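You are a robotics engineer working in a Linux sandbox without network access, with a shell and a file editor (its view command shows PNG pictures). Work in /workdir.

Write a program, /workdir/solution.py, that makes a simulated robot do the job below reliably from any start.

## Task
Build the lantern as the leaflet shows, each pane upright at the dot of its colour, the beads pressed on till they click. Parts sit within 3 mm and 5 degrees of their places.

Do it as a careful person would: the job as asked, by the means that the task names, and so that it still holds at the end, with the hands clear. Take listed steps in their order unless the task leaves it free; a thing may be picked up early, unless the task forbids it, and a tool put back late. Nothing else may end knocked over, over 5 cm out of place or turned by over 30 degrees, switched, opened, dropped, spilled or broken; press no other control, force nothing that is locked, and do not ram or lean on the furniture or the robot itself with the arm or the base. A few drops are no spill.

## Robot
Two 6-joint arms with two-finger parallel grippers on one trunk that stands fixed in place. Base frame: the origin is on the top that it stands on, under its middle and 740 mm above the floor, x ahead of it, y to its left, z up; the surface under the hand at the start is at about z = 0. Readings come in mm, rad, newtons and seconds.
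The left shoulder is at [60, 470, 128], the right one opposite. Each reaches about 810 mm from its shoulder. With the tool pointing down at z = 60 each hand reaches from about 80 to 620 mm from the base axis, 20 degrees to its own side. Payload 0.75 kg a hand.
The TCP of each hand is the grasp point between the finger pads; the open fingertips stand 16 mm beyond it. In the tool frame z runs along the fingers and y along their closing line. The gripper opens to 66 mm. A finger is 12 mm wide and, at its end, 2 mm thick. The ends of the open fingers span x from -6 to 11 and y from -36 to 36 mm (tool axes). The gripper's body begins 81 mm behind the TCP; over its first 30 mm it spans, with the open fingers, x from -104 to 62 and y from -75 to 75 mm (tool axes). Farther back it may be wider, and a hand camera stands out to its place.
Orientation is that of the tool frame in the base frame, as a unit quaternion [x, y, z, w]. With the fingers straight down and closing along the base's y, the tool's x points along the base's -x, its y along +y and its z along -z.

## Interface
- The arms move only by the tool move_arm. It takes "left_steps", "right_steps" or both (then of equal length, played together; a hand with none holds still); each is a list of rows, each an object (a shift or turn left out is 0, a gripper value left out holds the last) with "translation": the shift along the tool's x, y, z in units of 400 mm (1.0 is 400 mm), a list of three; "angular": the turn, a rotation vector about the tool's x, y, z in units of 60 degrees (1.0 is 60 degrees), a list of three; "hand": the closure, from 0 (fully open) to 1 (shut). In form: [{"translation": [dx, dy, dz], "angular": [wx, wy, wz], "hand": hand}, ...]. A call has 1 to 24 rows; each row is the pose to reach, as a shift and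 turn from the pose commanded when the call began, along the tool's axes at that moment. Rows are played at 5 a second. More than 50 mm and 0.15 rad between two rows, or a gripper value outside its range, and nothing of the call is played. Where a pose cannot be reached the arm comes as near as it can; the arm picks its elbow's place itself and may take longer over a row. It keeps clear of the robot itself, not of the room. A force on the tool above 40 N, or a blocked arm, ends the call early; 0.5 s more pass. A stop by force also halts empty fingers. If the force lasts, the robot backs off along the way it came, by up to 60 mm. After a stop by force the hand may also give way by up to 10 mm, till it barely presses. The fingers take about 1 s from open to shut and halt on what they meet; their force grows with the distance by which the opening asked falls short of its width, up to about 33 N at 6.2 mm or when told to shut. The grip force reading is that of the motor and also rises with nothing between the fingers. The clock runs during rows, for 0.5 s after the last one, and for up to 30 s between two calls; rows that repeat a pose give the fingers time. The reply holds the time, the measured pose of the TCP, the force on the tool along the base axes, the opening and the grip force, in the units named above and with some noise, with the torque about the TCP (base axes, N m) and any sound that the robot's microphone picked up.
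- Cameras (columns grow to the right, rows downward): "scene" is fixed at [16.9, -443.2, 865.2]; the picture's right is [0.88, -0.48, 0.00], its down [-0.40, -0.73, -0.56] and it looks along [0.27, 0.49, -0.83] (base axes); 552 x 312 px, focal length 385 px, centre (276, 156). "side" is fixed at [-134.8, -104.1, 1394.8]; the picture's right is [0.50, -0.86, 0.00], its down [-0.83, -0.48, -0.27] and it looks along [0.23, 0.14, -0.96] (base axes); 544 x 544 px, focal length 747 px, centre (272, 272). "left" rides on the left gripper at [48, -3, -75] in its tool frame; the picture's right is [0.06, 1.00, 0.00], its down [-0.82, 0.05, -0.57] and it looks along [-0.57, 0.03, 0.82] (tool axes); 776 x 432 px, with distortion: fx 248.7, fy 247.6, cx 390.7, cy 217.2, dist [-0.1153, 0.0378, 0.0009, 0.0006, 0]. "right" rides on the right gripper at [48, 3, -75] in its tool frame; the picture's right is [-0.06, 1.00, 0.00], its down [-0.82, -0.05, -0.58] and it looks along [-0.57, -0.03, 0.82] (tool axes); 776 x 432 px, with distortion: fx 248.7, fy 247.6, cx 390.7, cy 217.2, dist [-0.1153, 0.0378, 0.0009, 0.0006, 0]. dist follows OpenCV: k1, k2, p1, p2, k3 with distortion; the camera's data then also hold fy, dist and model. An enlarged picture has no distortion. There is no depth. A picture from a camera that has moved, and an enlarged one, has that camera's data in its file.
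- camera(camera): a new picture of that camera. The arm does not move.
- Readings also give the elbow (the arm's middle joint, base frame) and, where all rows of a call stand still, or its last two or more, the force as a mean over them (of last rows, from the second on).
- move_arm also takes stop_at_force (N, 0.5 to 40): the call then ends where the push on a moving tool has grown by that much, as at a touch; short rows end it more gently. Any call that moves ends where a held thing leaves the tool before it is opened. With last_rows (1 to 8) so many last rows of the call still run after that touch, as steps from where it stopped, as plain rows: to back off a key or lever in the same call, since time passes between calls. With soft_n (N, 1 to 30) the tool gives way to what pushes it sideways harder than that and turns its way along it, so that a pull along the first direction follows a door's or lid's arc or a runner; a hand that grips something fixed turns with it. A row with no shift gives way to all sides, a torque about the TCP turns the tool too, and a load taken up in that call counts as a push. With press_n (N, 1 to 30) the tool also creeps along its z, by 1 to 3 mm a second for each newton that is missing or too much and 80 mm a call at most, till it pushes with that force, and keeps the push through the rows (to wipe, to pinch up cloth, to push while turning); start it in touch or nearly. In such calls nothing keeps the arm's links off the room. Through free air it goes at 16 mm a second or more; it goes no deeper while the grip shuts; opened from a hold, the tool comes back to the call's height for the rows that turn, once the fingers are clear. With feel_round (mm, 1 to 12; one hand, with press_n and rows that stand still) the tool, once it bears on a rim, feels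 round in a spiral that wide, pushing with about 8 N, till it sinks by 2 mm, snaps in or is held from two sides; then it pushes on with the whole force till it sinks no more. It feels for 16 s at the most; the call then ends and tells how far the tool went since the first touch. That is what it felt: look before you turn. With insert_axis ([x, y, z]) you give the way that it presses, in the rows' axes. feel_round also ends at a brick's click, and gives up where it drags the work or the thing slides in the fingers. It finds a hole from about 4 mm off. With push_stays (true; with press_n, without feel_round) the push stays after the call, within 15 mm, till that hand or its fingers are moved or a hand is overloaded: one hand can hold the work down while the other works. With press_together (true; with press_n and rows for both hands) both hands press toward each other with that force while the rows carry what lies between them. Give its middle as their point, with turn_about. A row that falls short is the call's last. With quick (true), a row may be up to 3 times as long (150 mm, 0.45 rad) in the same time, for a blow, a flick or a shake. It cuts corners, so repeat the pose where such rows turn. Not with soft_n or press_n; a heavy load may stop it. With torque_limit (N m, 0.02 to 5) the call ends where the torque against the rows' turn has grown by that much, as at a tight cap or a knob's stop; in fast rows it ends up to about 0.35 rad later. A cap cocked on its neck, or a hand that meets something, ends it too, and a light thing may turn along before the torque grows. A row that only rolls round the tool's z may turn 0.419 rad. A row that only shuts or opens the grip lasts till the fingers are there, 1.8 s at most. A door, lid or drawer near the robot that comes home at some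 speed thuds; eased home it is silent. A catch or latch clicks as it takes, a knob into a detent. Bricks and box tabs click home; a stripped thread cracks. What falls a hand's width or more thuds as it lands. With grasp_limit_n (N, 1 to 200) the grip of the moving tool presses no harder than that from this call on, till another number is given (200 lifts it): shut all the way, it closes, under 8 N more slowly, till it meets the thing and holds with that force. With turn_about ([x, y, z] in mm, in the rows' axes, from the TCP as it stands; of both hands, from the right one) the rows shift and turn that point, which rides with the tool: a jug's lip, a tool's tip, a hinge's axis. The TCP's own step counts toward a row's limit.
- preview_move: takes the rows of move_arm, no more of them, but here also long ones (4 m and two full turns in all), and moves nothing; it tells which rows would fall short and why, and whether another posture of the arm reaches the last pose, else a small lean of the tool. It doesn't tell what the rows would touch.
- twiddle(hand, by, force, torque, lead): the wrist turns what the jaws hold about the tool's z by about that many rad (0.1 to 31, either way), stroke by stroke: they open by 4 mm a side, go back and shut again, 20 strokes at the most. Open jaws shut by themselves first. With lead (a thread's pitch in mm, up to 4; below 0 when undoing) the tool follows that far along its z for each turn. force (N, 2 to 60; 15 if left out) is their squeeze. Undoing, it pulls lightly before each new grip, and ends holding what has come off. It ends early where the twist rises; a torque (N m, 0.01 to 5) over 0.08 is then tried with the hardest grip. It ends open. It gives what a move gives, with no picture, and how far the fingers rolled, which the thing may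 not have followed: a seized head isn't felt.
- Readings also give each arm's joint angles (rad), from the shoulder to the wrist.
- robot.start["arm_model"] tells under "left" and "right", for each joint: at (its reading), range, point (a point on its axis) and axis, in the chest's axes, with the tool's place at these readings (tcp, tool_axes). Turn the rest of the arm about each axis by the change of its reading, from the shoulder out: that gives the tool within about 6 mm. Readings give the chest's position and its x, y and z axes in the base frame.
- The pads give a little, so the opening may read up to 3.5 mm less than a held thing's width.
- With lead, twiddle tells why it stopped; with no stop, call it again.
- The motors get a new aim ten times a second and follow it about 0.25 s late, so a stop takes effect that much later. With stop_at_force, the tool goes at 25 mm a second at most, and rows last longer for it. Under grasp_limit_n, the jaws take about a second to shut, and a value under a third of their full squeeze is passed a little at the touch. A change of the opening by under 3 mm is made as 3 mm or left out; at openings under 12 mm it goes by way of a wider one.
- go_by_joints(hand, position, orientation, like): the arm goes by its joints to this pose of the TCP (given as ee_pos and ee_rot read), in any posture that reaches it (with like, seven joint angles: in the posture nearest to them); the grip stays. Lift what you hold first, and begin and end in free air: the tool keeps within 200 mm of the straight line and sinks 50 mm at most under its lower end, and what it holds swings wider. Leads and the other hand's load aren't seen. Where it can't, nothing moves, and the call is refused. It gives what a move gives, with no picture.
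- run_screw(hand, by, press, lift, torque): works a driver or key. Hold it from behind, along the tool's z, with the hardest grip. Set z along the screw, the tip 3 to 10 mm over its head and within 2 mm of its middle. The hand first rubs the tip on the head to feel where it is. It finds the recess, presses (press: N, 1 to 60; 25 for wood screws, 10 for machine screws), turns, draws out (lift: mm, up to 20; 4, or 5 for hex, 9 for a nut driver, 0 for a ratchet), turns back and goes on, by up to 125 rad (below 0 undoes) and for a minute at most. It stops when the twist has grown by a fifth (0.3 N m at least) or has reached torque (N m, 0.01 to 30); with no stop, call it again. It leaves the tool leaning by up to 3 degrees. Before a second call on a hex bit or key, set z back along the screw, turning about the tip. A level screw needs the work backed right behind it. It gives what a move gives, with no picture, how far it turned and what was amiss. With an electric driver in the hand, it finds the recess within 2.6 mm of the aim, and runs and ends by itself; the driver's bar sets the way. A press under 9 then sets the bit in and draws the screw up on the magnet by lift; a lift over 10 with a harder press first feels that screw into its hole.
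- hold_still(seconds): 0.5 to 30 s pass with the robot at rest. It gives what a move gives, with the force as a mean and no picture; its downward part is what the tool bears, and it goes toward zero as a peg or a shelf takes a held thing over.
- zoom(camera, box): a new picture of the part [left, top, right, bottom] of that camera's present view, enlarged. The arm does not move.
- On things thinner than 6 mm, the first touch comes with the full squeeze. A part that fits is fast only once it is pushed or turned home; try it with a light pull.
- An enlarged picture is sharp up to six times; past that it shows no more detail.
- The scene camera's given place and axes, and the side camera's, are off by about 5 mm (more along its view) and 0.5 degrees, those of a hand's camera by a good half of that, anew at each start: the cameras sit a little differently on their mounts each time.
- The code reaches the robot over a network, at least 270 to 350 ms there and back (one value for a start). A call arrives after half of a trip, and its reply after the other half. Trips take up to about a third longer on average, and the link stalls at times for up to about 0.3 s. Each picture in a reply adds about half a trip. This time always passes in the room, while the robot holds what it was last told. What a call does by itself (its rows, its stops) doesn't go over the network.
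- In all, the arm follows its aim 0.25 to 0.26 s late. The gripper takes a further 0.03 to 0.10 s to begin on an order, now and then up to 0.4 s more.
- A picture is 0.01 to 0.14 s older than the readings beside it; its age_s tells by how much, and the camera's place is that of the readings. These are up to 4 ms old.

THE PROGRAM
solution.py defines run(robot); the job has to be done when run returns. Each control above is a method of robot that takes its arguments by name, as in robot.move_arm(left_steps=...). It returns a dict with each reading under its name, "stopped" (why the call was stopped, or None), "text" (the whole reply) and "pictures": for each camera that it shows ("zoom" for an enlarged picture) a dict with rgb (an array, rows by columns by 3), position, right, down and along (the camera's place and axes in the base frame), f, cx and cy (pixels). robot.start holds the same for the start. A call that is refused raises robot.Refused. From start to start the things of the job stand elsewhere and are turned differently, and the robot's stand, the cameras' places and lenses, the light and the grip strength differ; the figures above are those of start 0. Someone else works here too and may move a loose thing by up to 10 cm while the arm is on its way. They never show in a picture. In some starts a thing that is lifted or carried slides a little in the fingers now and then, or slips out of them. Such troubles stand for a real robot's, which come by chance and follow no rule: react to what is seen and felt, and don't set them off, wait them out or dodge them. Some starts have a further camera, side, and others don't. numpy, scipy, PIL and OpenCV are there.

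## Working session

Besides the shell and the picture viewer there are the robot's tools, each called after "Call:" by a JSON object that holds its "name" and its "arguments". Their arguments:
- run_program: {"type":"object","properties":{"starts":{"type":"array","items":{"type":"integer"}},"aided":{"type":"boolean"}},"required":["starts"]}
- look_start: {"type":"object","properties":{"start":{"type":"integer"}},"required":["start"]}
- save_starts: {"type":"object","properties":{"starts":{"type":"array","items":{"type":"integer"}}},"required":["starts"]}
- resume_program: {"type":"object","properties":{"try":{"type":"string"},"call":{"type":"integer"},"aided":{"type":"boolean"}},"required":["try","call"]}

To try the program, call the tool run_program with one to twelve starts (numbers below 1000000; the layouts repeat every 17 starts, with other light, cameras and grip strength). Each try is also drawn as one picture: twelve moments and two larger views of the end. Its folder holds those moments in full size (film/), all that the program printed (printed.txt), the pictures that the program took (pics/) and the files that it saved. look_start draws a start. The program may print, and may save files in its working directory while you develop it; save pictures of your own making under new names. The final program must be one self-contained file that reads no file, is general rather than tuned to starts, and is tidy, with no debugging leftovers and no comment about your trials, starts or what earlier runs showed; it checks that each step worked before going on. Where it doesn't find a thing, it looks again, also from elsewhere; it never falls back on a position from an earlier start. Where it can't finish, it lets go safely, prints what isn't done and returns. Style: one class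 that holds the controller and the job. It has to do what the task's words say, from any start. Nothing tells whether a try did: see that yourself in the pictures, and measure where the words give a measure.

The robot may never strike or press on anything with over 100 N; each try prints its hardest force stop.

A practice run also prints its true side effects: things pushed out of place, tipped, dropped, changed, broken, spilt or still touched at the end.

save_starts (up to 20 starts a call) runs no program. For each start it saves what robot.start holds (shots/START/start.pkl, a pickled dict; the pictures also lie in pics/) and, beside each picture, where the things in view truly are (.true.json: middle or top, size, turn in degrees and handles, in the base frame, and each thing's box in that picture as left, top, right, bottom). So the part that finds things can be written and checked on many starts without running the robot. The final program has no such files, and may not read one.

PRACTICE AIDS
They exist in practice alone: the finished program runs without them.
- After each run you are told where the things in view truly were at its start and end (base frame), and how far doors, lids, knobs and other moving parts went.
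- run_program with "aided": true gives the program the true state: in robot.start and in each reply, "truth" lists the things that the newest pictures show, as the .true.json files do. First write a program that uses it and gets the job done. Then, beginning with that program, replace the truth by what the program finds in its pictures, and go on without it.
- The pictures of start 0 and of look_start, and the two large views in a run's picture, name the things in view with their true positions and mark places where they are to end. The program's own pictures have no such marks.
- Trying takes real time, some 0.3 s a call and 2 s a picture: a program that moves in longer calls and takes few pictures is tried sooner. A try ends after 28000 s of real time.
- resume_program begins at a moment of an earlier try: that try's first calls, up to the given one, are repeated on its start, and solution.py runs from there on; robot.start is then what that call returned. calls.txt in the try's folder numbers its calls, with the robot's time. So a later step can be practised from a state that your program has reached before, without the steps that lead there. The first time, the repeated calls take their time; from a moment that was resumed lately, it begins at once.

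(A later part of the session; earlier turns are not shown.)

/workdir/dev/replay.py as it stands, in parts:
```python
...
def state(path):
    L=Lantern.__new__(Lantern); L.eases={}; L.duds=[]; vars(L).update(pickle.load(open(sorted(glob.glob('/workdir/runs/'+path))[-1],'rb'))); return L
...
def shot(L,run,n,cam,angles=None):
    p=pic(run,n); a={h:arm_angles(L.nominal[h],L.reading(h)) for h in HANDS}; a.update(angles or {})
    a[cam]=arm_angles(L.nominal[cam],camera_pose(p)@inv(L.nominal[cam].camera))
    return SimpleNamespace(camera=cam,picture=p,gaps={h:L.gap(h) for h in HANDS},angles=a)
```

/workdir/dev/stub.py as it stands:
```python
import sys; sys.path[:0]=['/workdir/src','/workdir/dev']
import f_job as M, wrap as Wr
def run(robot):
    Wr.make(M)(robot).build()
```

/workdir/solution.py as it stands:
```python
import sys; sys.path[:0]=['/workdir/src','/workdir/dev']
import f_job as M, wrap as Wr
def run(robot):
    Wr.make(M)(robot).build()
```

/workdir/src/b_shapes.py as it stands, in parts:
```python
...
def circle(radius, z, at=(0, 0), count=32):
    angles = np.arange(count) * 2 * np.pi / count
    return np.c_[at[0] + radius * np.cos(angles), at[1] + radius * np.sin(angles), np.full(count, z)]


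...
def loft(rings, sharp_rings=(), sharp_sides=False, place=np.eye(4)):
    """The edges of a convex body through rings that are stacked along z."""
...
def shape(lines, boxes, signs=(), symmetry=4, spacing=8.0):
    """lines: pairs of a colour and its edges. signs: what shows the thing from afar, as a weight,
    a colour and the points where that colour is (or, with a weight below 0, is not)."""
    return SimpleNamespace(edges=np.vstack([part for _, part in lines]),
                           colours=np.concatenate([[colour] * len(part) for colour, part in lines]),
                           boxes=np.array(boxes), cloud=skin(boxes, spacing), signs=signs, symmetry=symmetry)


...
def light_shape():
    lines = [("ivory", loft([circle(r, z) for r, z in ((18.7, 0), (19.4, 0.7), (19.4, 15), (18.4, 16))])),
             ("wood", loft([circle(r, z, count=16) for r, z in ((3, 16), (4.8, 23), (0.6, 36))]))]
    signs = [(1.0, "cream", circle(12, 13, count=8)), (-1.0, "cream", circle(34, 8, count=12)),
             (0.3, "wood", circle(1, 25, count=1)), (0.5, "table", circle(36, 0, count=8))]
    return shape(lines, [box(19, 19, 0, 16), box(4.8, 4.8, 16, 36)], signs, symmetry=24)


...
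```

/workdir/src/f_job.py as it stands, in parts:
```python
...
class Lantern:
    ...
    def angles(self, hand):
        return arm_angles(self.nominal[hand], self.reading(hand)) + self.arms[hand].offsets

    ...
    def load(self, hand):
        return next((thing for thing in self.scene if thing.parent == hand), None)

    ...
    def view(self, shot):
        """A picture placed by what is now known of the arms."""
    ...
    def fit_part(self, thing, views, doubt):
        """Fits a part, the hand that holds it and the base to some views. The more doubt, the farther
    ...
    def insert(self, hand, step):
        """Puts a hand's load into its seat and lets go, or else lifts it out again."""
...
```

```bash
cd /workdir; python3 - <<'E'
import pickle,numpy as np,collections
np.set_printoptions(precision=2,suppress=True,linewidth=200)
o,n=(pickle.load(open(f'/tmp/reg_{k}.pkl','rb')) for k in('old','new'))
for kind in('light','post','pane','roof','bead'):
    ks=[k for k in o if o[k][0]==kind]
    d=np.array([n[k][5][:3]-o[k][5][:3] for k in ks])
    print(kind,len(ks),'ok',sum(o[k][1] for k in ks),sum(n[k][1] for k in ks),'share',*[np.mean([x[k][3] for k in ks]).round(2) for x in(o,n)],'built',*[np.mean([x[k][4] for k in ks]).round(2) for x in(o,n)],'doubts',[dict(collections.Counter(x[k][2] for k in ks)) for x in(o,n)],'rms',np.sqrt((d**2).mean(axis=0)))
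    for k,e in zip(ks,d):
        if np.abs(e).max()>.8: print('    ',k,e,o[k][2:5],n[k][2:5])
E
```

```text
light 15 ok 15 15 share 0.84 0.8 built 0.7 0.78 doubts [{0.25: 14, 1: 1}, {1: 4, 0.25: 11}] rms [0.26 0.19 0.21]
post 36 ok 36 36 share 0.85 0.87 built 0.78 0.79 doubts [{0.25: 33, 1: 3}, {0.25: 32, 1: 3, 5: 1}] rms [0.17 0.07 0.38]
     ('050_start102', 726) [-0.15  0.02  1.41] (0.25, np.float64(0.8289473684210527), np.float64(0.7329317269076305)) (0.25, np.float64(0.8963414634146342), np.float64(0.7775768535262206))
     ('050_start103', 130) [0.06 0.06 1.13] (0.25, np.float64(0.6388888888888888), np.float64(0.7829457364341085)) (0.25, np.float64(0.6538461538461539), np.float64(0.7677725118483413))
     ('050_start108', 164) [-0.01 -0.02  0.89] (0.25, np.float64(0.90625), np.float64(0.8214765100671141)) (0.25, np.float64(0.892018779342723), np.float64(0.8488063660477454))
pane 41 ok 41 41 share 0.79 0.81 built 0.7 0.7 doubts [{0.25: 36, 5: 2, 1: 3}, {0.25: 33, 1: 7, 5: 1}] rms [0.28 0.34 0.43]
     ('050_start99', 416) [0.6  0.5  1.29] (0.25, np.float64(0.6691176470588235), np.float64(0.6440191387559808)) (1, np.float64(0.7489878542510121), np.float64(0.6543985637342908))
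     ('050_start103', 512) [-0.29  0.45  1.29] (0.25, np.float64(0.7666666666666667), np.float64(0.740530303030303)) (1, np.float64(0.9104477611940298), np.float64(0.7597042513863216))
     ('050_start105', 615) [-1.39 -1.97  1.15] (0.25, np.float64(0.6386138613861386), np.float64(0.5679845708775313)) (5, np.float64(0.7909090909090909), np.float64(0.6197964847363552))
     ('050_start108', 325) [-0.07 -0.2   1.2 ] (0.25, np.float64(0.7395348837209302), np.float64(0.7260606060606061)) (0.25, np.float64(0.8082706766917294), np.float64(0.7283653846153846))
roof 9 ok 9 9 share 0.86 0.86 built 0.77 0.79 doubts [{0.25: 9}, {0.25: 9}] rms [0.46 0.59 0.34]
     ('050_start102', 1120) [-1.13  1.68  0.72] (0.25, np.float64(0.7486338797814208), np.float64(0.7914110429447853)) (0.25, np.float64(0.8028571428571428), np.float64(0.8248587570621468))
bead 34 ok 34 34 share 0.58 0.62 built 0.7 0.71 doubts [{0.25: 32, 1: 1, 5: 1}, {0.25: 28, 1: 4, 5: 2}] rms [0.13 0.26 0.67]
     ('050_start97', 700) [0.28 0.31 2.09] (0.25, np.float64(0.5619047619047619), np.float64(0.8178484107579462)) (1, np.float64(0.7053571428571429), np.float64(0.8125854993160054))
     ('050_start100', 655) [-0.13 -1.01  1.37] (0.25, np.float64(0.39316239316239315), np.float64(0.5777777777777777)) (5, np.float64(0.5210084033613446), np.float64(0.6018957345971564))
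     ('050_start105', 885) [0.5  0.49 2.46] (0.25, np.float64(0.56), np.float64(0.7701863354037267)) (1, np.float64(0.6808510638297872), np.float64(0.7733537519142419))
     ('050_start105', 951) [-0.23 -0.89  0.11] (0.25, np.float64(0.6018518518518519), np.float64(0.6889692585895117)) (1, np.float64(0.9090909090909091), np.float64(0.7090239410681399))
     ('050_start108', 649) [-0.03 -0.09  0.82] (0.25, np.float64(0.47368421052631576), np.float64(0.7503692762186115)) (0.25, np.float64(0.648936170212766), np.float64(0.7703125))
     ('050_start108', 751) [-0.16 -0.24  1.18] (0.25, np.float64(0.5555555555555556), np.float64(0.7162393162393162)) (0.25, np.float64(0.5825242718446602), np.float64(0.7484177215189873))
```

```bash
cd /workdir; cat > /tmp/reg2.py <<'E'
import sys,re,os,copy
sys.path.insert(0,'/workdir/dev')
from replay import *
def model(r,ch):
    lines = [("ivory", loft([circle(r-ch, 0), circle(r, ch+1e-3), circle(r, 15), circle(r-1, 16)][0 if ch else 1:])),
             ("wood", loft([circle(r, z, count=16) for r, z in ((3, 16), (4.8, 23), (0.6, 36))]))]
    return shape(lines, [box(19, 19, 0, 16), box(4.8, 4.8, 16, 36)], light_shape().signs, symmetry=24)
V=[(19,0),(19.1,0.7),(19.25,0.7),(19.4,0.7)]; out=[]
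for s in range(97,109):
    run=f'050_start{s}'; zs=[int(l.split()[0]) for l in open(f'/workdir/runs/{run}/calls.txt') if l.strip().endswith('zoom')]
    ck=sorted(glob.glob(f'/workdir/runs/{run}/ck_*lined*'))[0]; row=[]
    for v in V:
        L=state(ck.split('runs/')[1]); hand=L.lined[0]; t=L.load(hand); t.shape=model(*v)
        z=[k for k in zs if k>L.calls][:2]
        own=shot(L,run,z[1],hand); views=[L.view(shot(L,run,z[0],OTHER[hand],{hand:own.angles[hand]})),L.view(own)]
        row.append(L.fit_part(t,views,1).share)
    out.append(row)
print(np.array(out).T,np.mean(out,axis=0))
E
OMP_NUM_THREADS=1 python3 /tmp/reg2.py
```

```text
[[0.92 0.87 0.76 0.89 0.92 0.84 0.93 0.94 0.91 0.88 0.93 0.89]
 [0.92 0.87 0.74 0.77 0.9  0.83 0.85 0.88 0.89 0.8  0.88 0.91]
 [0.94 0.88 0.72 0.76 0.91 0.81 0.89 0.89 0.81 0.82 0.9  0.88]
 [0.92 0.87 0.71 0.83 0.87 0.76 0.87 0.89 0.84 0.85 0.9  0.79]] [0.89 0.85 0.85 0.84]
```

```bash
cd /workdir; cp /tmp/src_050/b_shapes.py src/b_shapes.py; cd dev; export OMP_NUM_THREADS=1; (timeout 570 python3 dry.py 0-9 > /tmp/d1.txt 2>&1 & timeout 570 python3 dry.py 9-17 > /tmp/d2.txt 2>&1; wait); cut -c1-200 /tmp/d1.txt /tmp/d2.txt
```

```text
0 OK  [320.  52.]  li:L0 po:L10 po:L20 po:L10 po:L10 pa:R20 pa:R50 pa:R60~L20 pa:L40 ro:L20 be:L10 be:L20 be:L10 be:L10 31s
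1 OK  [370. -48.]  li:L10_R0 po:R10 po:R20 po:R20 po:L20 pa:R20 pa:R10 pa:R40 pa:R10 ro:L30 be:R10 be:R10 be:R20 be:R20 18s
2 OK  [346. 185.]  li:L0 po:L10 po:L10 po:L10 po:L10 pa:R40~L40 pa:L40 pa:R40~L40 pa:L20 ro:L20 be:L10 be:L10 be:L10 be:L20 30s
3 OK  [187.  47.]  li:R10 po:L10 po:L10 po:L10 po:L20 pa:R20 pa:R40~L40 pa:R10 pa:R10 ro:L20 be:L10 be:L10 be:R10 be:L10 28s
4 OK  [ 95. 269.]  li:L0 po:L10 po:L10 po:L10 po:L20 pa:R40~L40 pa:R40~L40 pa:R40~L40 pa:R40~L40 ro:L10 be:L10 be:L30 be:L30 be:R20_L10 33s
5 OK  [155.  49.]  li:L0 po:L10 po:L10 po:L10 po:L20 pa:R20 pa:R10 pa:R40~L40 pa:L30 ro:L20 be:L10 be:L10 be:L10 be:R20 29s
6 OK  [358. 186.]  li:L0 po:L0 po:L10 po:L10 po:L10 pa:R40~L40 pa:R40~L40 pa:R40~L40 pa:L40 ro:L10 be:L10 be:L10 be:L10 be:L10 28s
7 OK  [430. -70.]  li:R10 po:R20 po:L30 po:L30 po:R50 pa:R20 pa:R40 pa:R20 pa:R20 ro:L30 be:R20 be:R20 be:R10 be:R10 14s
8 OK  [251.  19.]  li:L0 po:L20 po:L10 po:L10 po:L20 pa:R30 pa:R20 pa:R10 pa:R10 ro:L20 be:R10 be:L10 be:L10 be:R20 20s
9 OK  [297. -87.]  li:R0 po:L20 po:R10 po:L40 po:L20 pa:R10 pa:R10 pa:R10 pa:R0 ro:L20 be:R10 be:R10 be:R20 be:R20 20s
10 OK  [225.  78.]  li:R20_L0 po:L10 po:L10 po:R0 po:L10 pa:L10 pa:L10 pa:L10 pa:L10 ro:R10 be:L10 be:L10 be:L10 be:L10 19s
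11 OK  [274. 156.]  li:L0 po:L10 po:L10 po:L10 po:L10 pa:R50 pa:L40 pa:L50 pa:L30 ro:L10 be:L10 be:L10 be:L10 be:L10 19s
12 OK  [357. 113.]  li:L0 po:L20 po:L10 po:L10 po:L10 pa:R60~L20 pa:R50 pa:R40 pa:R60~L20 ro:L20 be:L10 be:L10 be:L10 be:R20 33s
13 OK  [467. -24.]  li:L50f po:L40 po:L30 po:L40 po:L10_R30 pa:R20 pa:R40~L40 pa:R20 pa:R40 ro:L40 be:L30 be:L20 be:R20 be:R20 26s
14 OK  [319.  63.]  li:L0 po:L20 po:L10 po:L20 po:L20 pa:R20 pa:R30 pa:R20 pa:R50~L20 ro:L20 be:L10 be:L10 be:R20 be:L10 24s
15 OK  [275.  50.]  li:L0 po:R20 po:L10 po:L10 po:L10 pa:R40~L40 pa:R20 pa:R20 pa:R20 ro:L10 be:L10 be:L10 be:L10 be:R10 27s
16 OK  [ 90. 223.]  li:L0 po:L0 po:L20 po:L10 po:L20 pa:R50~L20 pa:R40~L40 pa:R40~L40 pa:R40~L40 ro:L10 be:L10 be:L10 be:L10 be:L10 29s
```

```bash
cd /workdir; dev/lb 050_start98 "^577 choose" "poise|CHECK|find|stock|follow" 125 | head -36; echo; dev/lb 050_start107 "^763 choose" "poise|CHECK|find |stock|follow" 125 | head -8; echo;  dev/lb 050_start100 "^469 choose" "poise|CHECK|find|stock|follow|sink" 125 | head -24
```

```text
577 choose pane right at (338.1 -89.3 5.6|0 1.9 -178.2) tilt 40
583 locate block True gain 0.41 bl42/192 (341.6 -156.4 -1.1|0 0 91.8)
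583 locate pane True gain 0.70 (80.9 0.2 6.0|-4.2 -4.2 89.9)
588 close_on gap 2.0 force 32.8 (-49.4 0 67.2|0.1 140.1 0.3)
598 measure True part (-0.6 0.3 -1.6|-0.1 4.1 -0.1) base (0 -0.1 0|0 0 -0.1) wr [0.4 -0.1 0.4] S82
599 insert False
608 locate pane True gain 0.47 (-46.8 -0.1 70.2|-0.1 144.7 0.5)
612 locate pane True gain 0.91 (-45.6 -0.1 68.8|0.8 144.8 0.8)
622 settle False left miss [-1.39 -0.58 4.83] lead
624 RAISE in close_on RuntimeError('the fingers missed the pane')
653 locate pane True gain 0.47 (-46.8 0 71.1|-0.4 144.4 0.1)
657 locate pane True gain 0.91 (-47.2 -0.1 68.2|0.5 144.4 0.4)
663 close_on gap 1.7 force 33.0 (35.5 0 51.5|0 -119.8 0.1)
676 locate pane True gain 0.66 (35.8 0.3 48.1|0 -120.0 0.1)
682 locate pane True gain 0.50 (37.2 -0.3 47.6|-0.2 -119.7 0.1)
687 close_on gap 1.7 force 33.3 (-50.0 0 66.8|0.3 139.8 0.3)
697 measure True part (-1.0 0.4 -1.5|-0.1 0 0.1) base (0.8 0 0|0 0 0.4) wr [0.2 -0.2 0.3] S84
700 measure True part (-0.1 0 -0.1|0 0 0) base (0.2 0.1 0|0 0 0) wr [0.2 0.1 -0.2] S79
707 sink 92.7 0 (0.5 -0.5 96.7|0 0.1 0.1) F 6 5 2
708 sink 95.2 5 (2.3 -0.9 89.9|-0.3 -0.4 0.2) F 6 5 2
709 sink 85.9 0 (0.7 0.6 84.3|-0.2 -0.1 -0.3) F 19 13 4
710 eased (0.7 0.7 82.6|-0.2 -0.1 -0.3) F 19 14 4
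712 measure True part (0.1 0 0.1|-0.1 0.1 0) base (0 0.1 0|0 0 0) wr [0.1 -0.1 -0.2] S78
712 enter True
713 sink 70.4 0 (0.8 0.9 69.7|0 0.2 -0.4) F 18 13 3
714 sink 57.7 0 (1.5 0.8 56.7|0.3 0 0.1) F 16 12 3
715 sink 44.7 0 (0.6 1.2 48.2|0.3 0.1 0) F 3 4 5
716 sink 36.2 0 (0.6 1.6 39.4|0.3 0.1 0) F 3 3 4
717 sink 27.4 0 (0.5 1.3 30.7|0.3 0.1 0.1) F 3 2 5
718 sink 18.7 0 (1.0 1.3 21.5|0.5 0.1 0) F 4 2 4
719 sink 9.5 0 (0.8 1.5 12.7|0.5 0.1 0.1) F 3 2 4
720 sink 0.7 0 (1.1 0.6 3.9|0.3 0 0.2) F 4 2 4
721 sink -0.5 0 (1.1 0.9 3.1|0.4 0.1 0.2) F 3 2 4
722 sink 1.5 5 (0.8 0.4 -0.3|0.1 0.1 0) F 10 6 8
723 eased (0.9 0.1 -0.3|0 0 0) F -6 -3 -1
724 sink -3.8 0 (0.8 0.3 -0.3|0 0 -0.1) F -7 -5 3

763 choose bead right at (143.3 -76.1 0|0 0 0) tilt 10
768 locate bead True gain 0.86 be86/65 (143.4 -75.8 -0.8|0 0 0)
778 RAISE in close_on RuntimeError('the fingers missed the bead')
795 find_panes 
795 choose bead left at (114.7 -133.4 0|0 0 0) tilt 10
799 locate bead True gain 0.86 be80/63 (115.3 -133.3 -1.0|0 0 0)
803 close_on gap 16.6 force 33.6 (-2.6 0 19.7|-151.2 86.7 -13.2)
813 measure True part (-0.6 -1.3 0.2|0 0 0) base (-0.7 -0.3 0|0 0 -0.4) wr [-0.6 0.1 0.1] S49 be63/172 be64/104 be57/92 be49/

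469 choose pane right at (456.6 -96.7 7.0|0 0.2 170.2) tilt 20
476 locate block True gain 0.73 bl81/181 (445.0 -171.6 2.0|0 0 80.6)
476 locate pane True gain 0.75 (75.2 1.3 6.0|-0.5 -0.5 90.0)
480 close_on gap 1.7 force 33.5 (-25.4 0 81.0|0.5 160.1 0.1)
489 measure True part (-0.3 -0.5 0.6|-0.7 0.2 0.2) base (-0.3 0 0|0 0 0) wr [0.6 -0.2 0.3] S64 1:64/5:65
492 measure True part (0 0 0|0.1 0.2 0.1) base (0 0.2 0|0 0 0) wr [-0. 0. -0.1] S70
499 eased (-0.2 1.8 91.3|0.1 0 -0.3) F 0 -5 -5
502 measure True part (0 0 -0.1|0 -0.1 0) base (0.2 0.2 0|0 0 0.1) wr [0. 0.1 0.2] S70
511 eased (0.7 1.8 89.8|-0.1 0 -0.2) F -1 -4 -4
514 measure True part (0.1 0 0.1|0.1 0.1 0) base (0 0 0|0 0 0) wr [0. -0. -0.] S68 0.25:68/1:77/5:77
520 eased (-0.2 -0.5 89.5|-0.1 0 0.1) F 3 12 0
523 measure True part (0 0 0.1|0.2 0.1 0.1) base (0 0 0|0 0 0) wr [-0.2 -0. -0.1] S73
530 eased (0.5 0.7 90.4|-0.1 0 -0.2) F 3 9 0
533 measure True part (-0.1 0 0|-0.2 -0.2 0) base (0.1 0.1 0|0 0 0) wr [0. 0.2 0.1] S69 0.25:69/1:79/5:78
542 eased (0.6 2.6 92.4|0 0 -0.4) F -3 -9 -4
545 measure True part (0 0 0.1|0 0.1 -0.1) base (-0.1 -0.1 0|0 0 0) wr [0.1 -0.2 -0.1] S70
552 eased (-0.1 2.0 92.1|0.1 0 -0.2) F -2 -1 -3
555 measure True part (-0.1 0 0|0 -0.1 0) base (0.1 0.1 0|0 0 0) wr [-0. 0.1 0.1] S70
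563 eased (1.0 2.2 91.3|0.1 0.1 -0.2) F -3 -7 -4
564 enter False
565 insert False
572 measure True part (0.1 0.1 0.1|-0.1 0.1 -0.2) base (-0.2 -0.2 0|0 0 0) wr [-0.1 -0.1 -0. ] S63 1:63/5:63
575 measure True part (-0.1 0 0|0.2 -0.1 0.1) base (0.2 0.1 0|0 0 0) wr [-0. 0.1 -0.1] S67 0.25:67/1:73/5:73
579 eased (-0.1 -0.1 81.7|0 0 0.3) F 5 18 4
```

```bash
cd /workdir; cp dev/stub.py solution.py; rm -rf /tmp/src_051; cp -r src /tmp/src_051; du -sh runs; df -h /workdir | tail -1
```

```text
21G	runs
/dev/vda        252G   23G   59G  28% /
```

Call:
{"name": "run_program", "arguments": {"starts": [109,110,111,112,113,114,115,116,117,118,119,120]}}

```text
start 109: the program ran to its end; ended at 1615 s after 757 calls; force stops 0; side effects: none; picture: runs/051_start109/film.png
truly, at the start (base frame, mm): lantern base middle [430.0, -70.0, 62.0], turned -73.0 degrees; battery tea light middle [341.0, 47.0, 18.0], turned -163.0 degrees; grooved post middle [388.0, 145.0, 45.0], turned -32.0 degrees; grooved post middle [329.0, 158.0, 45.0], turned 116.0 degrees; grooved post middle [159.0, 100.0, 45.0], turned 22.0 degrees; grooved post middle [280.0, -164.0, 45.0], turned 88.0 degrees; lantern pane middle [361.0, -327.0, 51.0], turned 25.0 degrees; lantern pane middle [404.0, -421.0, 51.0], turned 25.0 degrees; lantern pane middle [341.0, -284.0, 51.0], turned 25.0 degrees; lantern pane middle [383.0, -375.0, 51.0], turned 25.0 degrees; lantern roof middle [190.0, 326.0, 21.0], turned 175.0 degrees; cap bead middle [94.0, -170.0, 9.0], turned 82.0 degrees; cap bead middle [212.0, -267.0, 9.0], turned 81.0 degrees; cap bead middle [234.0, -216.0, 9.0], turned 101.0 degrees; cap bead middle [102.0, -306.0, 9.0], turned -115.0 degrees; slotted block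 middle [372.0, -351.0, 11.0], turned -65.0 degrees
truly, at the end (base frame, mm): lantern base middle [430.0, -68.0, 62.0], turned -72.0 degrees; battery tea light middle [431.0, -68.0, 38.0], turned 50.0 degrees; grooved post middle [483.0, -96.0, 65.0], turned 18.0 degrees; grooved post middle [403.0, -121.0, 65.0], turned -163.0 degrees; grooved post middle [458.0, -15.0, 65.0], turned -162.0 degrees; grooved post middle [378.0, -41.0, 65.0], turned -161.0 degrees; lantern pane middle [470.0, -55.0, 65.0], turned -72.0 degrees; lantern pane middle [418.0, -28.0, 65.0], turned -162.0 degrees; lantern pane middle [443.0, -109.0, 65.0], turned -162.0 degrees; lantern pane middle [391.0, -80.0, 65.0], turned 107.0 degrees; lantern roof middle [430.0, -68.0, 131.0], turned 18.0 degrees; cap bead middle [457.0, -15.0, 125.0], turned 147.0 degrees; cap bead middle [377.0, -41.0, 125.0], turned 142.0 degrees; cap bead middle [403.0, -121.0, 125.0], turned 171.0 degrees; cap bead middle [483.0, -95.0, 125.0], turned 44.0 degrees; slotted block middle [372.0, -351.0, 11.0], turned -65.0 degrees
The lantern is built.

start 110: the program ran to its end; ended at 1548 s after 774 calls; force stops 0; side effects: none; picture: runs/051_start110/film.png
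truly, at the start (base frame, mm): lantern base middle [251.0, 19.0, 62.0], turned -88.0 degrees; battery tea light middle [332.0, 171.0, 18.0], turned -59.0 degrees; grooved post middle [436.0, 58.0, 45.0], turned 178.0 degrees; grooved post middle [427.0, 149.0, 45.0], turned 122.0 degrees; grooved post middle [211.0, 319.0, 45.0], turned 41.0 degrees; grooved post middle [379.0, 31.0, 45.0], turned 104.0 degrees; lantern pane middle [417.0, -154.0, 51.0], turned -33.0 degrees; lantern pane middle [361.0, -240.0, 51.0], turned -33.0 degrees; lantern pane middle [443.0, -114.0, 51.0], turned -33.0 degrees; lantern pane middle [388.0, -198.0, 51.0], turned -33.0 degrees; lantern roof middle [319.0, 338.0, 21.0], turned -82.0 degrees; cap bead middle [122.0, -25.0, 9.0], turned -57.0 degrees; cap bead middle [136.0, -123.0, 9.0], turned -90.0 degrees; cap bead middle [280.0, -80.0, 9.0], turned -115.0 degrees; cap bead middle [175.0, -133.0, 9.0], turned -77.0 degrees; slotted block middle [402.0, -176.0, 11.0], turned -123.0 degrees
truly, at the end (base frame, mm): lantern base middle [251.0, 18.0, 62.0], turned -87.0 degrees; battery tea light middle [251.0, 18.0, 38.0], turned -85.0 degrees; grooved post middle [211.0, -26.0, 65.0], turned 92.0 degrees; grooved post middle [292.0, 63.0, 65.0], turned 94.0 degrees; grooved post middle [208.0, 59.0, 65.0], turned 93.0 degrees; grooved post middle [295.0, -21.0, 65.0], turned 91.0 degrees; lantern pane middle [294.0, 21.0, 65.0], turned -87.0 degrees; lantern pane middle [250.0, 61.0, 65.0], turned 3.0 degrees; lantern pane middle [254.0, -23.0, 65.0], turned 3.0 degrees; lantern pane middle [210.0, 17.0, 65.0], turned -88.0 degrees; lantern roof middle [251.0, 18.0, 131.0], turned -88.0 degrees; cap bead middle [211.0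, -25.0, 125.0], turned 167.0 degrees; cap bead middle [291.0, 62.0, 125.0], turned -63.0 degrees; cap bead middle [295.0, -21.0, 125.0], turned -110.0 degrees; cap bead middle [207.0, 58.0, 125.0], turned 12.0 degrees
The lantern is built.

start 111: the program ran to its end; ended at 1690 s after 802 calls; force stops 0; side effects: none; picture: runs/051_start111/film.png
truly, at the start (base frame, mm): lantern base middle [297.0, -87.0, 62.0], turned 96.0 degrees; battery tea light middle [68.0, 86.0, 18.0], turned -156.0 degrees; grooved post middle [436.0, 385.0, 45.0], turned 32.0 degrees; grooved post middle [300.0, 257.0, 45.0], turned 160.0 degrees; grooved post middle [262.0, 106.0, 45.0], turned -78.0 degrees; grooved post middle [89.0, -117.0, 45.0], turned 175.0 degrees; lantern pane middle [331.0, -297.0, 51.0], turned 5.0 degrees; lantern pane middle [341.0, -400.0, 51.0], turned 5.0 degrees; lantern pane middle [327.0, -250.0, 51.0], turned 5.0 degrees; lantern pane middle [336.0, -350.0, 51.0], turned 5.0 degrees; lantern roof middle [159.0, 302.0, 21.0], turned 76.0 degrees; cap bead middle [45.0, -82.0, 9.0], turned -149.0 degrees; cap bead middle [45.0, -185.0, 9.0], turned 73.0 degrees; cap bead middle [245.0, -203.0, 9.0], turned 111.0 degrees; cap bead middle [111.0, -273.0, 9.0], turned -9.0 degrees; slotted block middle [334.0, -324.0, 11.0], turned -85.0 degrees
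truly, at the end (base frame, mm): lantern base middle [297.0, -87.0, 62.0], turned 96.0 degrees; battery tea light middle [297.0, -87.0, 38.0], turned 90.0 degrees; grooved post middle [343.0, -124.0, 65.0], turned -84.0 degrees; grooved post middle [260.0, -133.0, 65.0], turned -84.0 degrees; grooved post middle [334.0, -41.0, 65.0], turned -173.0 degrees; grooved post middle [251.0, -50.0, 65.0], turned -84.0 degrees; lantern pane middle [256.0, -91.0, 65.0], turned -84.0 degrees; lantern pane middle [301.0, -128.0, 65.0], turned -174.0 degrees; lantern pane middle [293.0, -45.0, 65.0], turned 6.0 degrees; lantern pane middle [338.0, -82.0, 65.0], turned -84.0 degrees; lantern roof middle [296.0, -87.0, 131.0], turned -174.0 degrees; cap bead middle [343.0, -124.0, 125.0], turned -142.0 degrees; cap bead middle [334.0, -41.0, 125.0], turned -73.0 degrees; cap bead middle [260.0, -134.0, 125.0], turned -134.0 degrees; cap bead middle [251.0, -50.0, 125.0], turned -128.0 degrees; slotted block middle [333.0, -318.0, 11.0], turned -84.0 degrees
Looking again, as the fingers missed the bead.
The lantern is built.

start 112: the program ran to its end; ended at 1599 s after 773 calls; force stops 0; side effects: none; picture: runs/051_start112/film.png
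truly, at the start (base frame, mm): lantern base middle [225.0, 78.0, 62.0], turned -10.0 degrees; battery tea light middle [82.0, -152.0, 18.0], turned 58.0 degrees; grooved post middle [162.0, -75.0, 45.0], turned -135.0 degrees; grooved post middle [97.0, -23.0, 45.0], turned -27.0 degrees; grooved post middle [-30.0, -164.0, 45.0], turned 31.0 degrees; grooved post middle [-33.0, 104.0, 45.0], turned 80.0 degrees; lantern pane middle [34.0, 209.0, 51.0], turned -169.0 degrees; lantern pane middle [14.0, 310.0, 51.0], turned -169.0 degrees; lantern pane middle [43.0, 162.0, 51.0], turned -169.0 degrees; lantern pane middle [23.0, 260.0, 51.0], turned -169.0 degrees; lantern roof middle [134.0, -270.0, 21.0], turned 2.0 degrees; cap bead middle [276.0, 218.0, 9.0], turned 145.0 degrees; cap bead middle [386.0, 148.0, 9.0], turned 12.0 degrees; cap bead middle [94.0, 69.0, 9.0], turned -146.0 degrees; cap bead middle [254.0, 291.0, 9.0], turned -57.0 degrees
truly, at the end (base frame, mm): lantern base middle [224.0, 78.0, 62.0], turned -10.0 degrees; battery tea light middle [224.0, 79.0, 38.0], turned -56.0 degrees; grooved post middle [190.0, 126.0, 65.0], turned 76.0 degrees; grooved post middle [175.0, 43.0, 65.0], turned 80.0 degrees; grooved post middle [258.0, 29.0, 65.0], turned -100.0 degrees; grooved post middle [273.0, 112.0, 65.0], turned -104.0 degrees; lantern pane middle [231.0, 119.0, 65.0], turned -9.0 degrees; lantern pane middle [183.0, 85.0, 65.0], turned 81.0 degrees; lantern pane middle [265.0, 70.0, 65.0], turned -99.0 degrees; lantern pane middle [216.0, 36.0, 65.0], turned -10.0 degrees; lantern roof middle [225.0, 78.0, 131.0], turned 170.0 degrees; cap bead middle [259.0, 29.0, 125.0], turned -153.0 degrees; cap bead middle [176.0, 44.0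, 125.0], turned -172.0 degrees; cap bead middle [273.0, 112.0, 125.0], turned 131.0 degrees; cap bead middle [190.0, 126.0, 125.0], turned -164.0 degrees
The lantern is built.

start 113: the program ran to its end; ended at 1605 s after 759 calls; force stops 0; side effects: none; picture: runs/051_start113/film.png
truly, at the start (base frame, mm): lantern base middle [274.0, 156.0, 62.0], turned -11.0 degrees; battery tea light middle [337.0, 322.0, 18.0], turned 135.0 degrees; grooved post middle [234.0, 284.0, 45.0], turned -63.0 degrees; grooved post middle [378.0, 73.0, 45.0], turned -21.0 degrees; grooved post middle [492.0, 107.0, 45.0], turned -104.0 degrees; grooved post middle [440.0, 163.0, 45.0], turned -104.0 degrees; lantern pane middle [440.0, -70.0, 51.0], turned -23.0 degrees; lantern pane middle [400.0, -165.0, 51.0], turned -23.0 degrees; lantern pane middle [459.0, -27.0, 51.0], turned -23.0 degrees; lantern pane middle [419.0, -119.0, 51.0], turned -23.0 degrees; lantern roof middle [386.0, 509.0, 21.0], turned -91.0 degrees; cap bead middle [314.0, -62.0, 9.0], turned 103.0 degrees; cap bead middle [89.0, 44.0, 9.0], turned 73.0 degrees; cap bead middle [250.0, 47.0, 9.0], turned 2.0 degrees; cap bead middle [273.0, -34.0, 9.0], turned -154.0 degrees; slotted block middle [430.0, -94.0, 11.0], turned -113.0 degrees
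truly, at the end (base frame, mm): lantern base middle [274.0, 155.0, 62.0], turned -14.0 degrees; battery tea light middle [273.0, 155.0, 38.0], turned 134.0 degrees; grooved post middle [324.0, 186.0, 65.0], turned -14.0 degrees; grooved post middle [223.0, 124.0, 65.0], turned -14.0 degrees; grooved post middle [243.0, 206.0, 65.0], turned -14.0 degrees; grooved post middle [304.0, 104.0, 65.0], turned 76.0 degrees; lantern pane middle [283.0, 196.0, 65.0], turned -14.0 degrees; lantern pane middle [233.0, 165.0, 65.0], turned -104.0 degrees; lantern pane middle [314.0, 145.0, 65.0], turned 76.0 degrees; lantern pane middle [264.0, 114.0, 65.0], turned -14.0 degrees; lantern roof middle [274.0, 155.0, 131.0], turned 166.0 degrees; cap bead middle [243.0, 206.0, 125.0], turned 76.0 degrees; cap bead middle [305.0, 104.0, 125.0], turned -171.0 degrees; cap bead middle [325.0, 186.0, 125.0], turned -100.0 degrees; cap bead middle [223.0, 124.0, 125.0], turned -154.0 degrees
The lantern is built.

start 114: the program ran to its end; ended at 1891 s after 890 calls; force stops 0; side effects: none; picture: runs/051_start114/film.png
truly, at the start (base frame, mm): lantern base middle [357.0, 113.0, 62.0], turned -90.0 degrees; battery tea light middle [134.0, 265.0, 18.0], turned -167.0 degrees; grooved post middle [401.0, 1.0, 45.0], turned 143.0 degrees; grooved post middle [247.0, 74.0, 45.0], turned -153.0 degrees; grooved post middle [45.0, 131.0, 45.0], turned 111.0 degrees; grooved post middle [134.0, -110.0, 45.0], turned -3.0 degrees; lantern pane middle [316.0, -202.0, 51.0], turned -20.0 degrees; lantern pane middle [281.0, -299.0, 51.0], turned -20.0 degrees; lantern pane middle [332.0, -158.0, 51.0], turned -20.0 degrees; lantern pane middle [298.0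, -252.0, 51.0], turned -20.0 degrees; lantern roof middle [374.0, 387.0, 21.0], turned 107.0 degrees; cap bead middle [94.0, -31.0, 9.0], turned 135.0 degrees; cap bead middle [178.0, -206.0, 9.0], turned -96.0 degrees; cap bead middle [338.0, -13.0, 9.0], turned -75.0 degrees; cap bead middle [285.0, -5.0, 9.0], turned -103.0 degrees; leaflet middle [547.0, 53.0, 133.0], turned -91.0 degrees
truly, at the end (base frame, mm): lantern base middle [359.0, 109.0, 62.0], turned -92.0 degrees; battery tea light middle [359.0, 109.0, 38.0], turned -4.0 degrees; grooved post middle [400.0, 66.0, 65.0], turned 90.0 degrees; grooved post middle [315.0, 68.0, 65.0], turned 88.0 degrees; grooved post middle [318.0, 152.0, 65.0], turned -92.0 degrees; grooved post middle [402.0, 150.0, 65.0], turned 178.0 degrees; lantern pane middle [401.0, 108.0, 65.0], turned 87.0 degrees; lantern pane middle [360.0, 151.0, 65.0], turned -2.0 degrees; lantern pane middle [357.0, 67.0, 65.0], turned 178.0 degrees; lantern pane middle [316.0, 110.0, 65.0], turned 88.0 degrees; lantern roof middle [359.0, 110.0, 131.0], turned -2.0 degrees; cap bead middle [318.0, 153.0, 125.0], turned -81.0 degrees; cap bead middle [400.0, 66.0, 125.0], turned 2.0 degrees; cap bead middle [316.0, 69.0, 125.0], turned 6.0 degrees; cap bead middle [402.0, 150.0, 125.0], turned 138.0 degrees; slotted block middle [305.0, -233.0, 11.0], turned -110.0 degrees
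The lantern is built.

start 115: the program ran to its end; ended at 2270 s after 1051 calls; force stops 0; side effects: none; picture: runs/051_start115/film.png
truly, at the start (base frame, mm): lantern base middle [467.0, -24.0, 62.0], turned -2.0 degrees; battery tea light middle [339.0, 387.0, 18.0], turned -174.0 degrees; grooved post middle [214.0, 212.0, 45.0], turned -10.0 degrees; grooved post middle [312.0, 41.0, 45.0], turned -136.0 degrees; grooved post middle [389.0, 570.0, 45.0], turned -46.0 degrees; grooved post middle [511.0, 383.0, 45.0], turned -6.0 degrees; lantern pane middle [340.0, -138.0, 51.0], turned 2.0 degrees; lantern pane middle [343.0, -241.0, 51.0], turned 2.0 degrees; lantern pane middle [339.0, -91.0, 51.0], turned 2.0 degrees; lantern pane middle [341.0, -191.0, 51.0], turned 2.0 degrees; lantern roof middle [419.0, 235.0, 21.0], turned -91.0 degrees; cap bead middle [128.0, -62.0, 9.0], turned -28.0 degrees; cap bead middle [120.0, -12.0, 9.0], turned -11.0 degrees; cap bead middle [326.0, 124.0, 9.0], turned -81.0 degrees; cap bead middle [212.0, -20.0, 9.0], turned -34.0 degrees; slotted block middle [341.0, -164.0, 11.0], turned -88.0 degrees
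truly, at the end (base frame, mm): lantern base middle [465.0, -26.0, 62.0], turned -4.0 degrees; battery tea light middle [465.0, -26.0, 38.0], turned -92.0 degrees; grooved post middle [504.0, -70.0, 65.0], turned -4.0 degrees; grooved post middle [420.0, -65.0, 65.0], turned -94.0 degrees; grooved post middle [510.0, 13.0, 65.0], turned 88.0 degrees; grooved post middle [426.0, 19.0, 65.0], turned 87.0 degrees; lantern pane middle [468.0, 16.0, 65.0], turned 175.0 degrees; lantern pane middle [423.0, -22.0, 65.0], turned -95.0 degrees; lantern pane middle [508.0, -28.0, 65.0], turned 86.0 degrees; lantern pane middle [462.0, -67.0, 65.0], turned 175.0 degrees; lantern roof middle [465.0, -26.0, 131.0], turned -4.0 degrees; cap bead middle [504.0, -70.0, 125.0], turned -149.0 degrees; cap bead middle [426.0, 19.0, 125.0], turned 165.0 degrees; cap bead middle [510.0, 13.0, 125.0], turned -138.0 degrees; cap bead middle [420.0, -65.0, 125.0], turned 153.0 degrees
Looking again, as the left arm was stopped on its way.
Looking again, as the left arm was stopped on its way.
Looking again, as the light has left the fingers.
The lantern is built.

start 116: the program ran to its end; ended at 1512 s after 725 calls; force stops 0; side effects: none; picture: runs/051_start116/film.png
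truly, at the start (base frame, mm): lantern base middle [319.0, 63.0, 62.0], turned 40.0 degrees; battery tea light middle [141.0, 122.0, 18.0], turned 19.0 degrees; grooved post middle [285.0, -81.0, 45.0], turned -126.0 degrees; grooved post middle [46.0, 139.0, 45.0], turned 118.0 degrees; grooved post middle [221.0, 262.0, 45.0], turned -49.0 degrees; grooved post middle [110.0, 62.0, 45.0], turned 101.0 degrees; lantern pane middle [291.0, -244.0, 51.0], turned 14.0 degrees; lantern pane middle [316.0, -343.0, 51.0], turned 14.0 degrees; lantern pane middle [280.0, -198.0, 51.0], turned 14.0 degrees; lantern pane middle [304.0, -295.0, 51.0], turned 14.0 degrees; lantern roof middle [315.0, 308.0, 21.0], turned -176.0 degrees; cap bead middle [149.0, -23.0, 9.0], turned -20.0 degrees; cap bead middle [77.0, -181.0, 9.0], turned 5.0 degrees; cap bead middle [201.0, -100.0, 9.0], turned 178.0 degrees; cap bead middle [110.0, -58.0, 9.0], turned -108.0 degrees; leaflet middle [602.0, 20.0, 133.0], turned -85.0 degrees
truly, at the end (base frame, mm): lantern base middle [320.0, 63.0, 62.0], turned 40.0 degrees; battery tea light middle [319.0, 63.0, 38.0], turned 149.0 degrees; grooved post middle [314.0, 4.0, 65.0], turned 40.0 degrees; grooved post middle [261.0, 68.0, 65.0], turned 40.0 degrees; grooved post middle [379.0, 58.0, 65.0], turned -50.0 degrees; grooved post middle [325.0, 122.0, 65.0], turned 131.0 degrees; lantern pane middle [293.0, 95.0, 65.0], turned -140.0 degrees; lantern pane middle [288.0, 36.0, 65.0], turned -50.0 degrees; lantern pane middle [352.0, 89.0, 65.0], turned 130.0 degrees; lantern pane middle [346.0, 30.0, 65.0], turned -140.0 degrees; lantern roof middle [319.0, 63.0, 131.0], turned -51.0 degrees; cap bead middle [260.0, 68.0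, 125.0], turned -9.0 degrees; cap bead middle [314.0, 4.0, 125.0], turned -76.0 degrees; cap bead middle [325.0, 122.0, 125.0], turned -157.0 degrees; cap bead middle [379.0, 58.0, 125.0], turned -41.0 degrees; slotted block middle [297.0, -269.0, 11.0], turned -76.0 degrees
The lantern is built.

start 117: the program ran to its end; ended at 2018 s after 961 calls; force stops 0; side effects: none; picture: runs/051_start117/film.png
truly, at the start (base frame, mm): lantern base middle [275.0, 50.0, 62.0], turned -89.0 degrees; battery tea light middle [284.0, 205.0, 18.0], turned -122.0 degrees; grooved post middle [222.0, 339.0, 45.0], turned 56.0 degrees; grooved post middle [417.0, 211.0, 45.0], turned -135.0 degrees; grooved post middle [378.0, 412.0, 45.0], turned -29.0 degrees; grooved post middle [113.0, 136.0, 45.0], turned -168.0 degrees; lantern pane middle [454.0, -145.0, 51.0], turned -9.0 degrees; lantern pane middle [438.0, -247.0, 51.0], turned -9.0 degrees; lantern pane middle [461.0, -98.0, 51.0], turned -9.0 degrees; lantern pane middle [446.0, -197.0, 51.0], turned -9.0 degrees; lantern roof middle [269.0, 446.0, 21.0], turned 75.0 degrees; cap bead middle [228.0, -58.0, 9.0], turned -151.0 degrees; cap bead middle [117.0, -82.0, 9.0], turned -94.0 degrees; cap bead middle [365.0, -74.0, 9.0], turned 130.0 degrees; cap bead middle [89.0, -15.0, 9.0], turned -140.0 degrees; slotted block middle [450.0, -171.0, 11.0], turned -99.0 degrees
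truly, at the end (base frame, mm): lantern base middle [274.0, 53.0, 62.0], turned -89.0 degrees; battery tea light middle [274.0, 54.0, 38.0], turned -152.0 degrees; grooved post middle [231.0, 94.0, 65.0], turned -89.0 degrees; grooved post middle [317.0, 12.0, 65.0], turned 0.0 degrees; grooved post middle [315.0, 96.0, 65.0], turned -87.0 degrees; grooved post middle [233.0, 11.0, 65.0], turned -178.0 degrees; lantern pane middle [317.0, 54.0, 65.0], turned 91.0 degrees; lantern pane middle [273.0, 95.0, 65.0], turned 1.0 degrees; lantern pane middle [275.0, 12.0, 65.0], turned 1.0 degrees; lantern pane middle [232.0, 53.0, 65.0], turned -89.0 degrees; lantern roof middle [274.0, 54.0, 131.0], turned -89.0 degrees; cap bead middle [231.0, 94.0, 125.0], turned 71.0 degrees; cap bead middle [315.0, 96.0, 125.0], turned -56.0 degrees; cap bead middle [317.0, 12.0, 125.0], turned 177.0 degrees; cap bead middle [233.0, 10.0, 125.0], turned -18.0 degrees
Looking again, as the pane or the base isn't where it should be.
Looking again, as the fingers missed the bead.
The lantern is built.

start 118: the program ran to its end; ended at 1838 s after 842 calls; force stops 0; side effects: none; picture: runs/051_start118/film.png
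truly, at the start (base frame, mm): lantern base middle [90.0, 223.0, 62.0], turned 0.0 degrees; battery tea light middle [457.0, 95.0, 18.0], turned -20.0 degrees; grooved post middle [364.0, 312.0, 45.0], turned 79.0 degrees; grooved post middle [154.0, 0.0, 45.0], turned 154.0 degrees; grooved post middle [475.0, 8.0, 45.0], turned 155.0 degrees; grooved post middle [331.0, -93.0, 45.0], turned 65.0 degrees; lantern pane middle [328.0, -229.0, 51.0], turned 2.0 degrees; lantern pane middle [332.0, -332.0, 51.0], turned 2.0 degrees; lantern pane middle [327.0, -182.0, 51.0], turned 2.0 degrees; lantern pane middle [330.0, -282.0, 51.0], turned 2.0 degrees; lantern roof middle [255.0, 441.0, 21.0], turned -10.0 degrees; cap bead middle [222.0, 39.0, 9.0], turned 33.0 degrees; cap bead middle [223.0, -114.0, 9.0], turned 40.0 degrees; cap bead middle [321.0, -33.0, 9.0], turned -149.0 degrees; cap bead middle [229.0, -60.0, 9.0], turned -127.0 degrees; slotted block middle [329.0, -256.0, 11.0], turned -88.0 degrees
truly, at the end (base frame, mm): lantern base middle [94.0, 220.0, 62.0], turned -3.0 degrees; battery tea light middle [94.0, 219.0, 38.0], turned -174.0 degrees; grooved post middle [138.0, 259.0, 65.0], turned -3.0 degrees; grooved post middle [49.0, 180.0, 65.0], turned -4.0 degrees; grooved post middle [54.0, 264.0, 65.0], turned -3.0 degrees; grooved post middle [133.0, 175.0, 65.0], turned -94.0 degrees; lantern pane middle [96.0, 261.0, 65.0], turned -3.0 degrees; lantern pane middle [52.0, 221.0, 65.0], turned -94.0 degrees; lantern pane middle [135.0, 217.0, 65.0], turned 87.0 degrees; lantern pane middle [91.0, 177.0, 65.0], turned -3.0 degrees; lantern roof middle [94.0, 219.0, 131.0], turned 87.0 degrees; cap bead middle [133.0, 175.0, 125.0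], turned 31.0 degrees; cap bead middle [54.0, 264.0, 125.0], turned 138.0 degrees; cap bead middle [49.0, 180.0, 125.0], turned 144.0 degrees; cap bead middle [138.0, 259.0, 125.0], turned -164.0 degrees; slotted block middle [329.0, -258.0, 11.0], turned -88.0 degrees
The lantern is built.

start 119: the program ran to its end; ended at 1894 s after 899 calls; force stops 0; side effects: none; picture: runs/051_start119/film.png
truly, at the start (base frame, mm): lantern base middle [320.0, 52.0, 62.0], turned 156.0 degrees; battery tea light middle [261.0, 355.0, 18.0], turned 102.0 degrees; grooved post middle [165.0, 96.0, 45.0], turned -75.0 degrees; grooved post middle [85.0, 229.0, 45.0], turned 174.0 degrees; grooved post middle [268.0, 280.0, 45.0], turned 59.0 degrees; grooved post middle [344.0, 208.0, 45.0], turned -125.0 degrees; lantern pane middle [238.0, -161.0, 51.0], turned -5.0 degrees; lantern pane middle [228.0, -263.0, 51.0], turned -5.0 degrees; lantern pane middle [242.0, -114.0, 51.0], turned -5.0 degrees; lantern pane middle [233.0, -214.0, 51.0], turned -5.0 degrees; lantern roof middle [357.0, 515.0, 21.0], turned 36.0 degrees; cap bead middle [140.0, 6.0, 9.0], turned -158.0 degrees; cap bead middle [86.0, -159.0, 9.0], turned -105.0 degrees; cap bead middle [124.0, -33.0, 9.0], turned -102.0 degrees; cap bead middle [193.0, -39.0, 9.0], turned -4.0 degrees; slotted block middle [235.0, -187.0, 11.0], turned -95.0 degrees
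truly, at the end (base frame, mm): lantern base middle [319.0, 53.0, 62.0], turned 156.0 degrees; battery tea light middle [319.0, 52.0, 38.0], turned -70.0 degrees; grooved post middle [375.0, 74.0, 65.0], turned -112.0 degrees; grooved post middle [264.0, 31.0, 65.0], turned 157.0 degrees; grooved post middle [298.0, 108.0, 65.0], turned 67.0 degrees; grooved post middle [341.0, -3.0, 65.0], turned -24.0 degrees; lantern pane middle [302.0, 14.0, 65.0], turned -24.0 degrees; lantern pane middle [358.0, 35.0, 65.0], turned -114.0 degrees; lantern pane middle [281.0, 69.0, 65.0], turned 66.0 degrees; lantern pane middle [337.0, 91.0, 65.0], turned 155.0 degrees; lantern roof middle [319.0, 52.0, 131.0], turned -114.0 degrees; cap bead middle [375.0, 74.0, 125.0], turned 75.0 degrees; cap bead middle [341.0, -3.0, 125.0], turned -83.0 degrees; cap bead middle [264.0, 31.0, 125.0], turned -156.0 degrees; cap bead middle [298.0, 108.0, 125.0], turned 15.0 degrees; glue stick lid middle [600.0, 610.0, 76.0], turned -40.0 degrees
Looking again, as the roof isn't where it was.
The lantern is built.

start 120: the program ran to its end; ended at 2273 s after 1135 calls; force stops 0; side effects: none; picture: runs/051_start120/film.png
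truly, at the start (base frame, mm): lantern base middle [370.0, -48.0, 62.0], turned 165.0 degrees; battery tea light middle [104.0, 27.0, 18.0], turned 174.0 degrees; grooved post middle [157.0, -27.0, 45.0], turned 104.0 degrees; grooved post middle [331.0, 222.0, 45.0], turned 179.0 degrees; grooved post middle [99.0, 82.0, 45.0], turned 111.0 degrees; grooved post middle [225.0, 110.0, 45.0], turned -28.0 degrees; lantern pane middle [368.0, -238.0, 51.0], turned -23.0 degrees; lantern pane middle [328.0, -333.0, 51.0], turned -23.0 degrees; lantern pane middle [386.0, -194.0, 51.0], turned -23.0 degrees; lantern pane middle [347.0, -287.0, 51.0], turned -23.0 degrees; lantern roof middle [535.0, 275.0, 21.0], turned 175.0 degrees; cap bead middle [54.0, -143.0, 9.0], turned 136.0 degrees; cap bead middle [129.0, -117.0, 9.0], turned -74.0 degrees; cap bead middle [266.0, -127.0, 9.0], turned 50.0 degrees; cap bead middle [161.0, -252.0, 9.0], turned 68.0 degrees; leaflet middle [610.0, -70.0, 133.0], turned -84.0 degrees
truly, at the end (base frame, mm): lantern base middle [370.0, -46.0, 62.0], turned 168.0 degrees; battery tea light middle [369.0, -46.0, 38.0], turned -77.0 degrees; grooved post middle [402.0, -95.0, 65.0], turned -14.0 degrees; grooved post middle [420.0, -13.0, 65.0], turned -102.0 degrees; grooved post middle [320.0, -78.0, 65.0], turned 78.0 degrees; grooved post middle [337.0, 4.0, 65.0], turned -12.0 degrees; lantern pane middle [361.0, -86.0, 65.0], turned -11.0 degrees; lantern pane middle [411.0, -54.0, 65.0], turned -102.0 degrees; lantern pane middle [329.0, -38.0, 65.0], turned -102.0 degrees; lantern pane middle [378.0, -5.0, 65.0], turned -12.0 degrees; lantern roof middle [369.0, -46.0, 131.0], turned -102.0 degrees; cap bead middle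 [337.0, 4.0, 125.0], turned -155.0 degrees; cap bead middle [402.0, -95.0, 125.0], turned -173.0 degrees; cap bead middle [419.0, -13.0, 125.0], turned 0.0 degrees; cap bead middle [320.0, -78.0, 125.0], turned 2.0 degrees; slotted block middle [353.0, -269.0, 11.0], turned -113.0 degrees
Looking again, as the pane can't be brought to its place as it is held.
The lantern is built.
```

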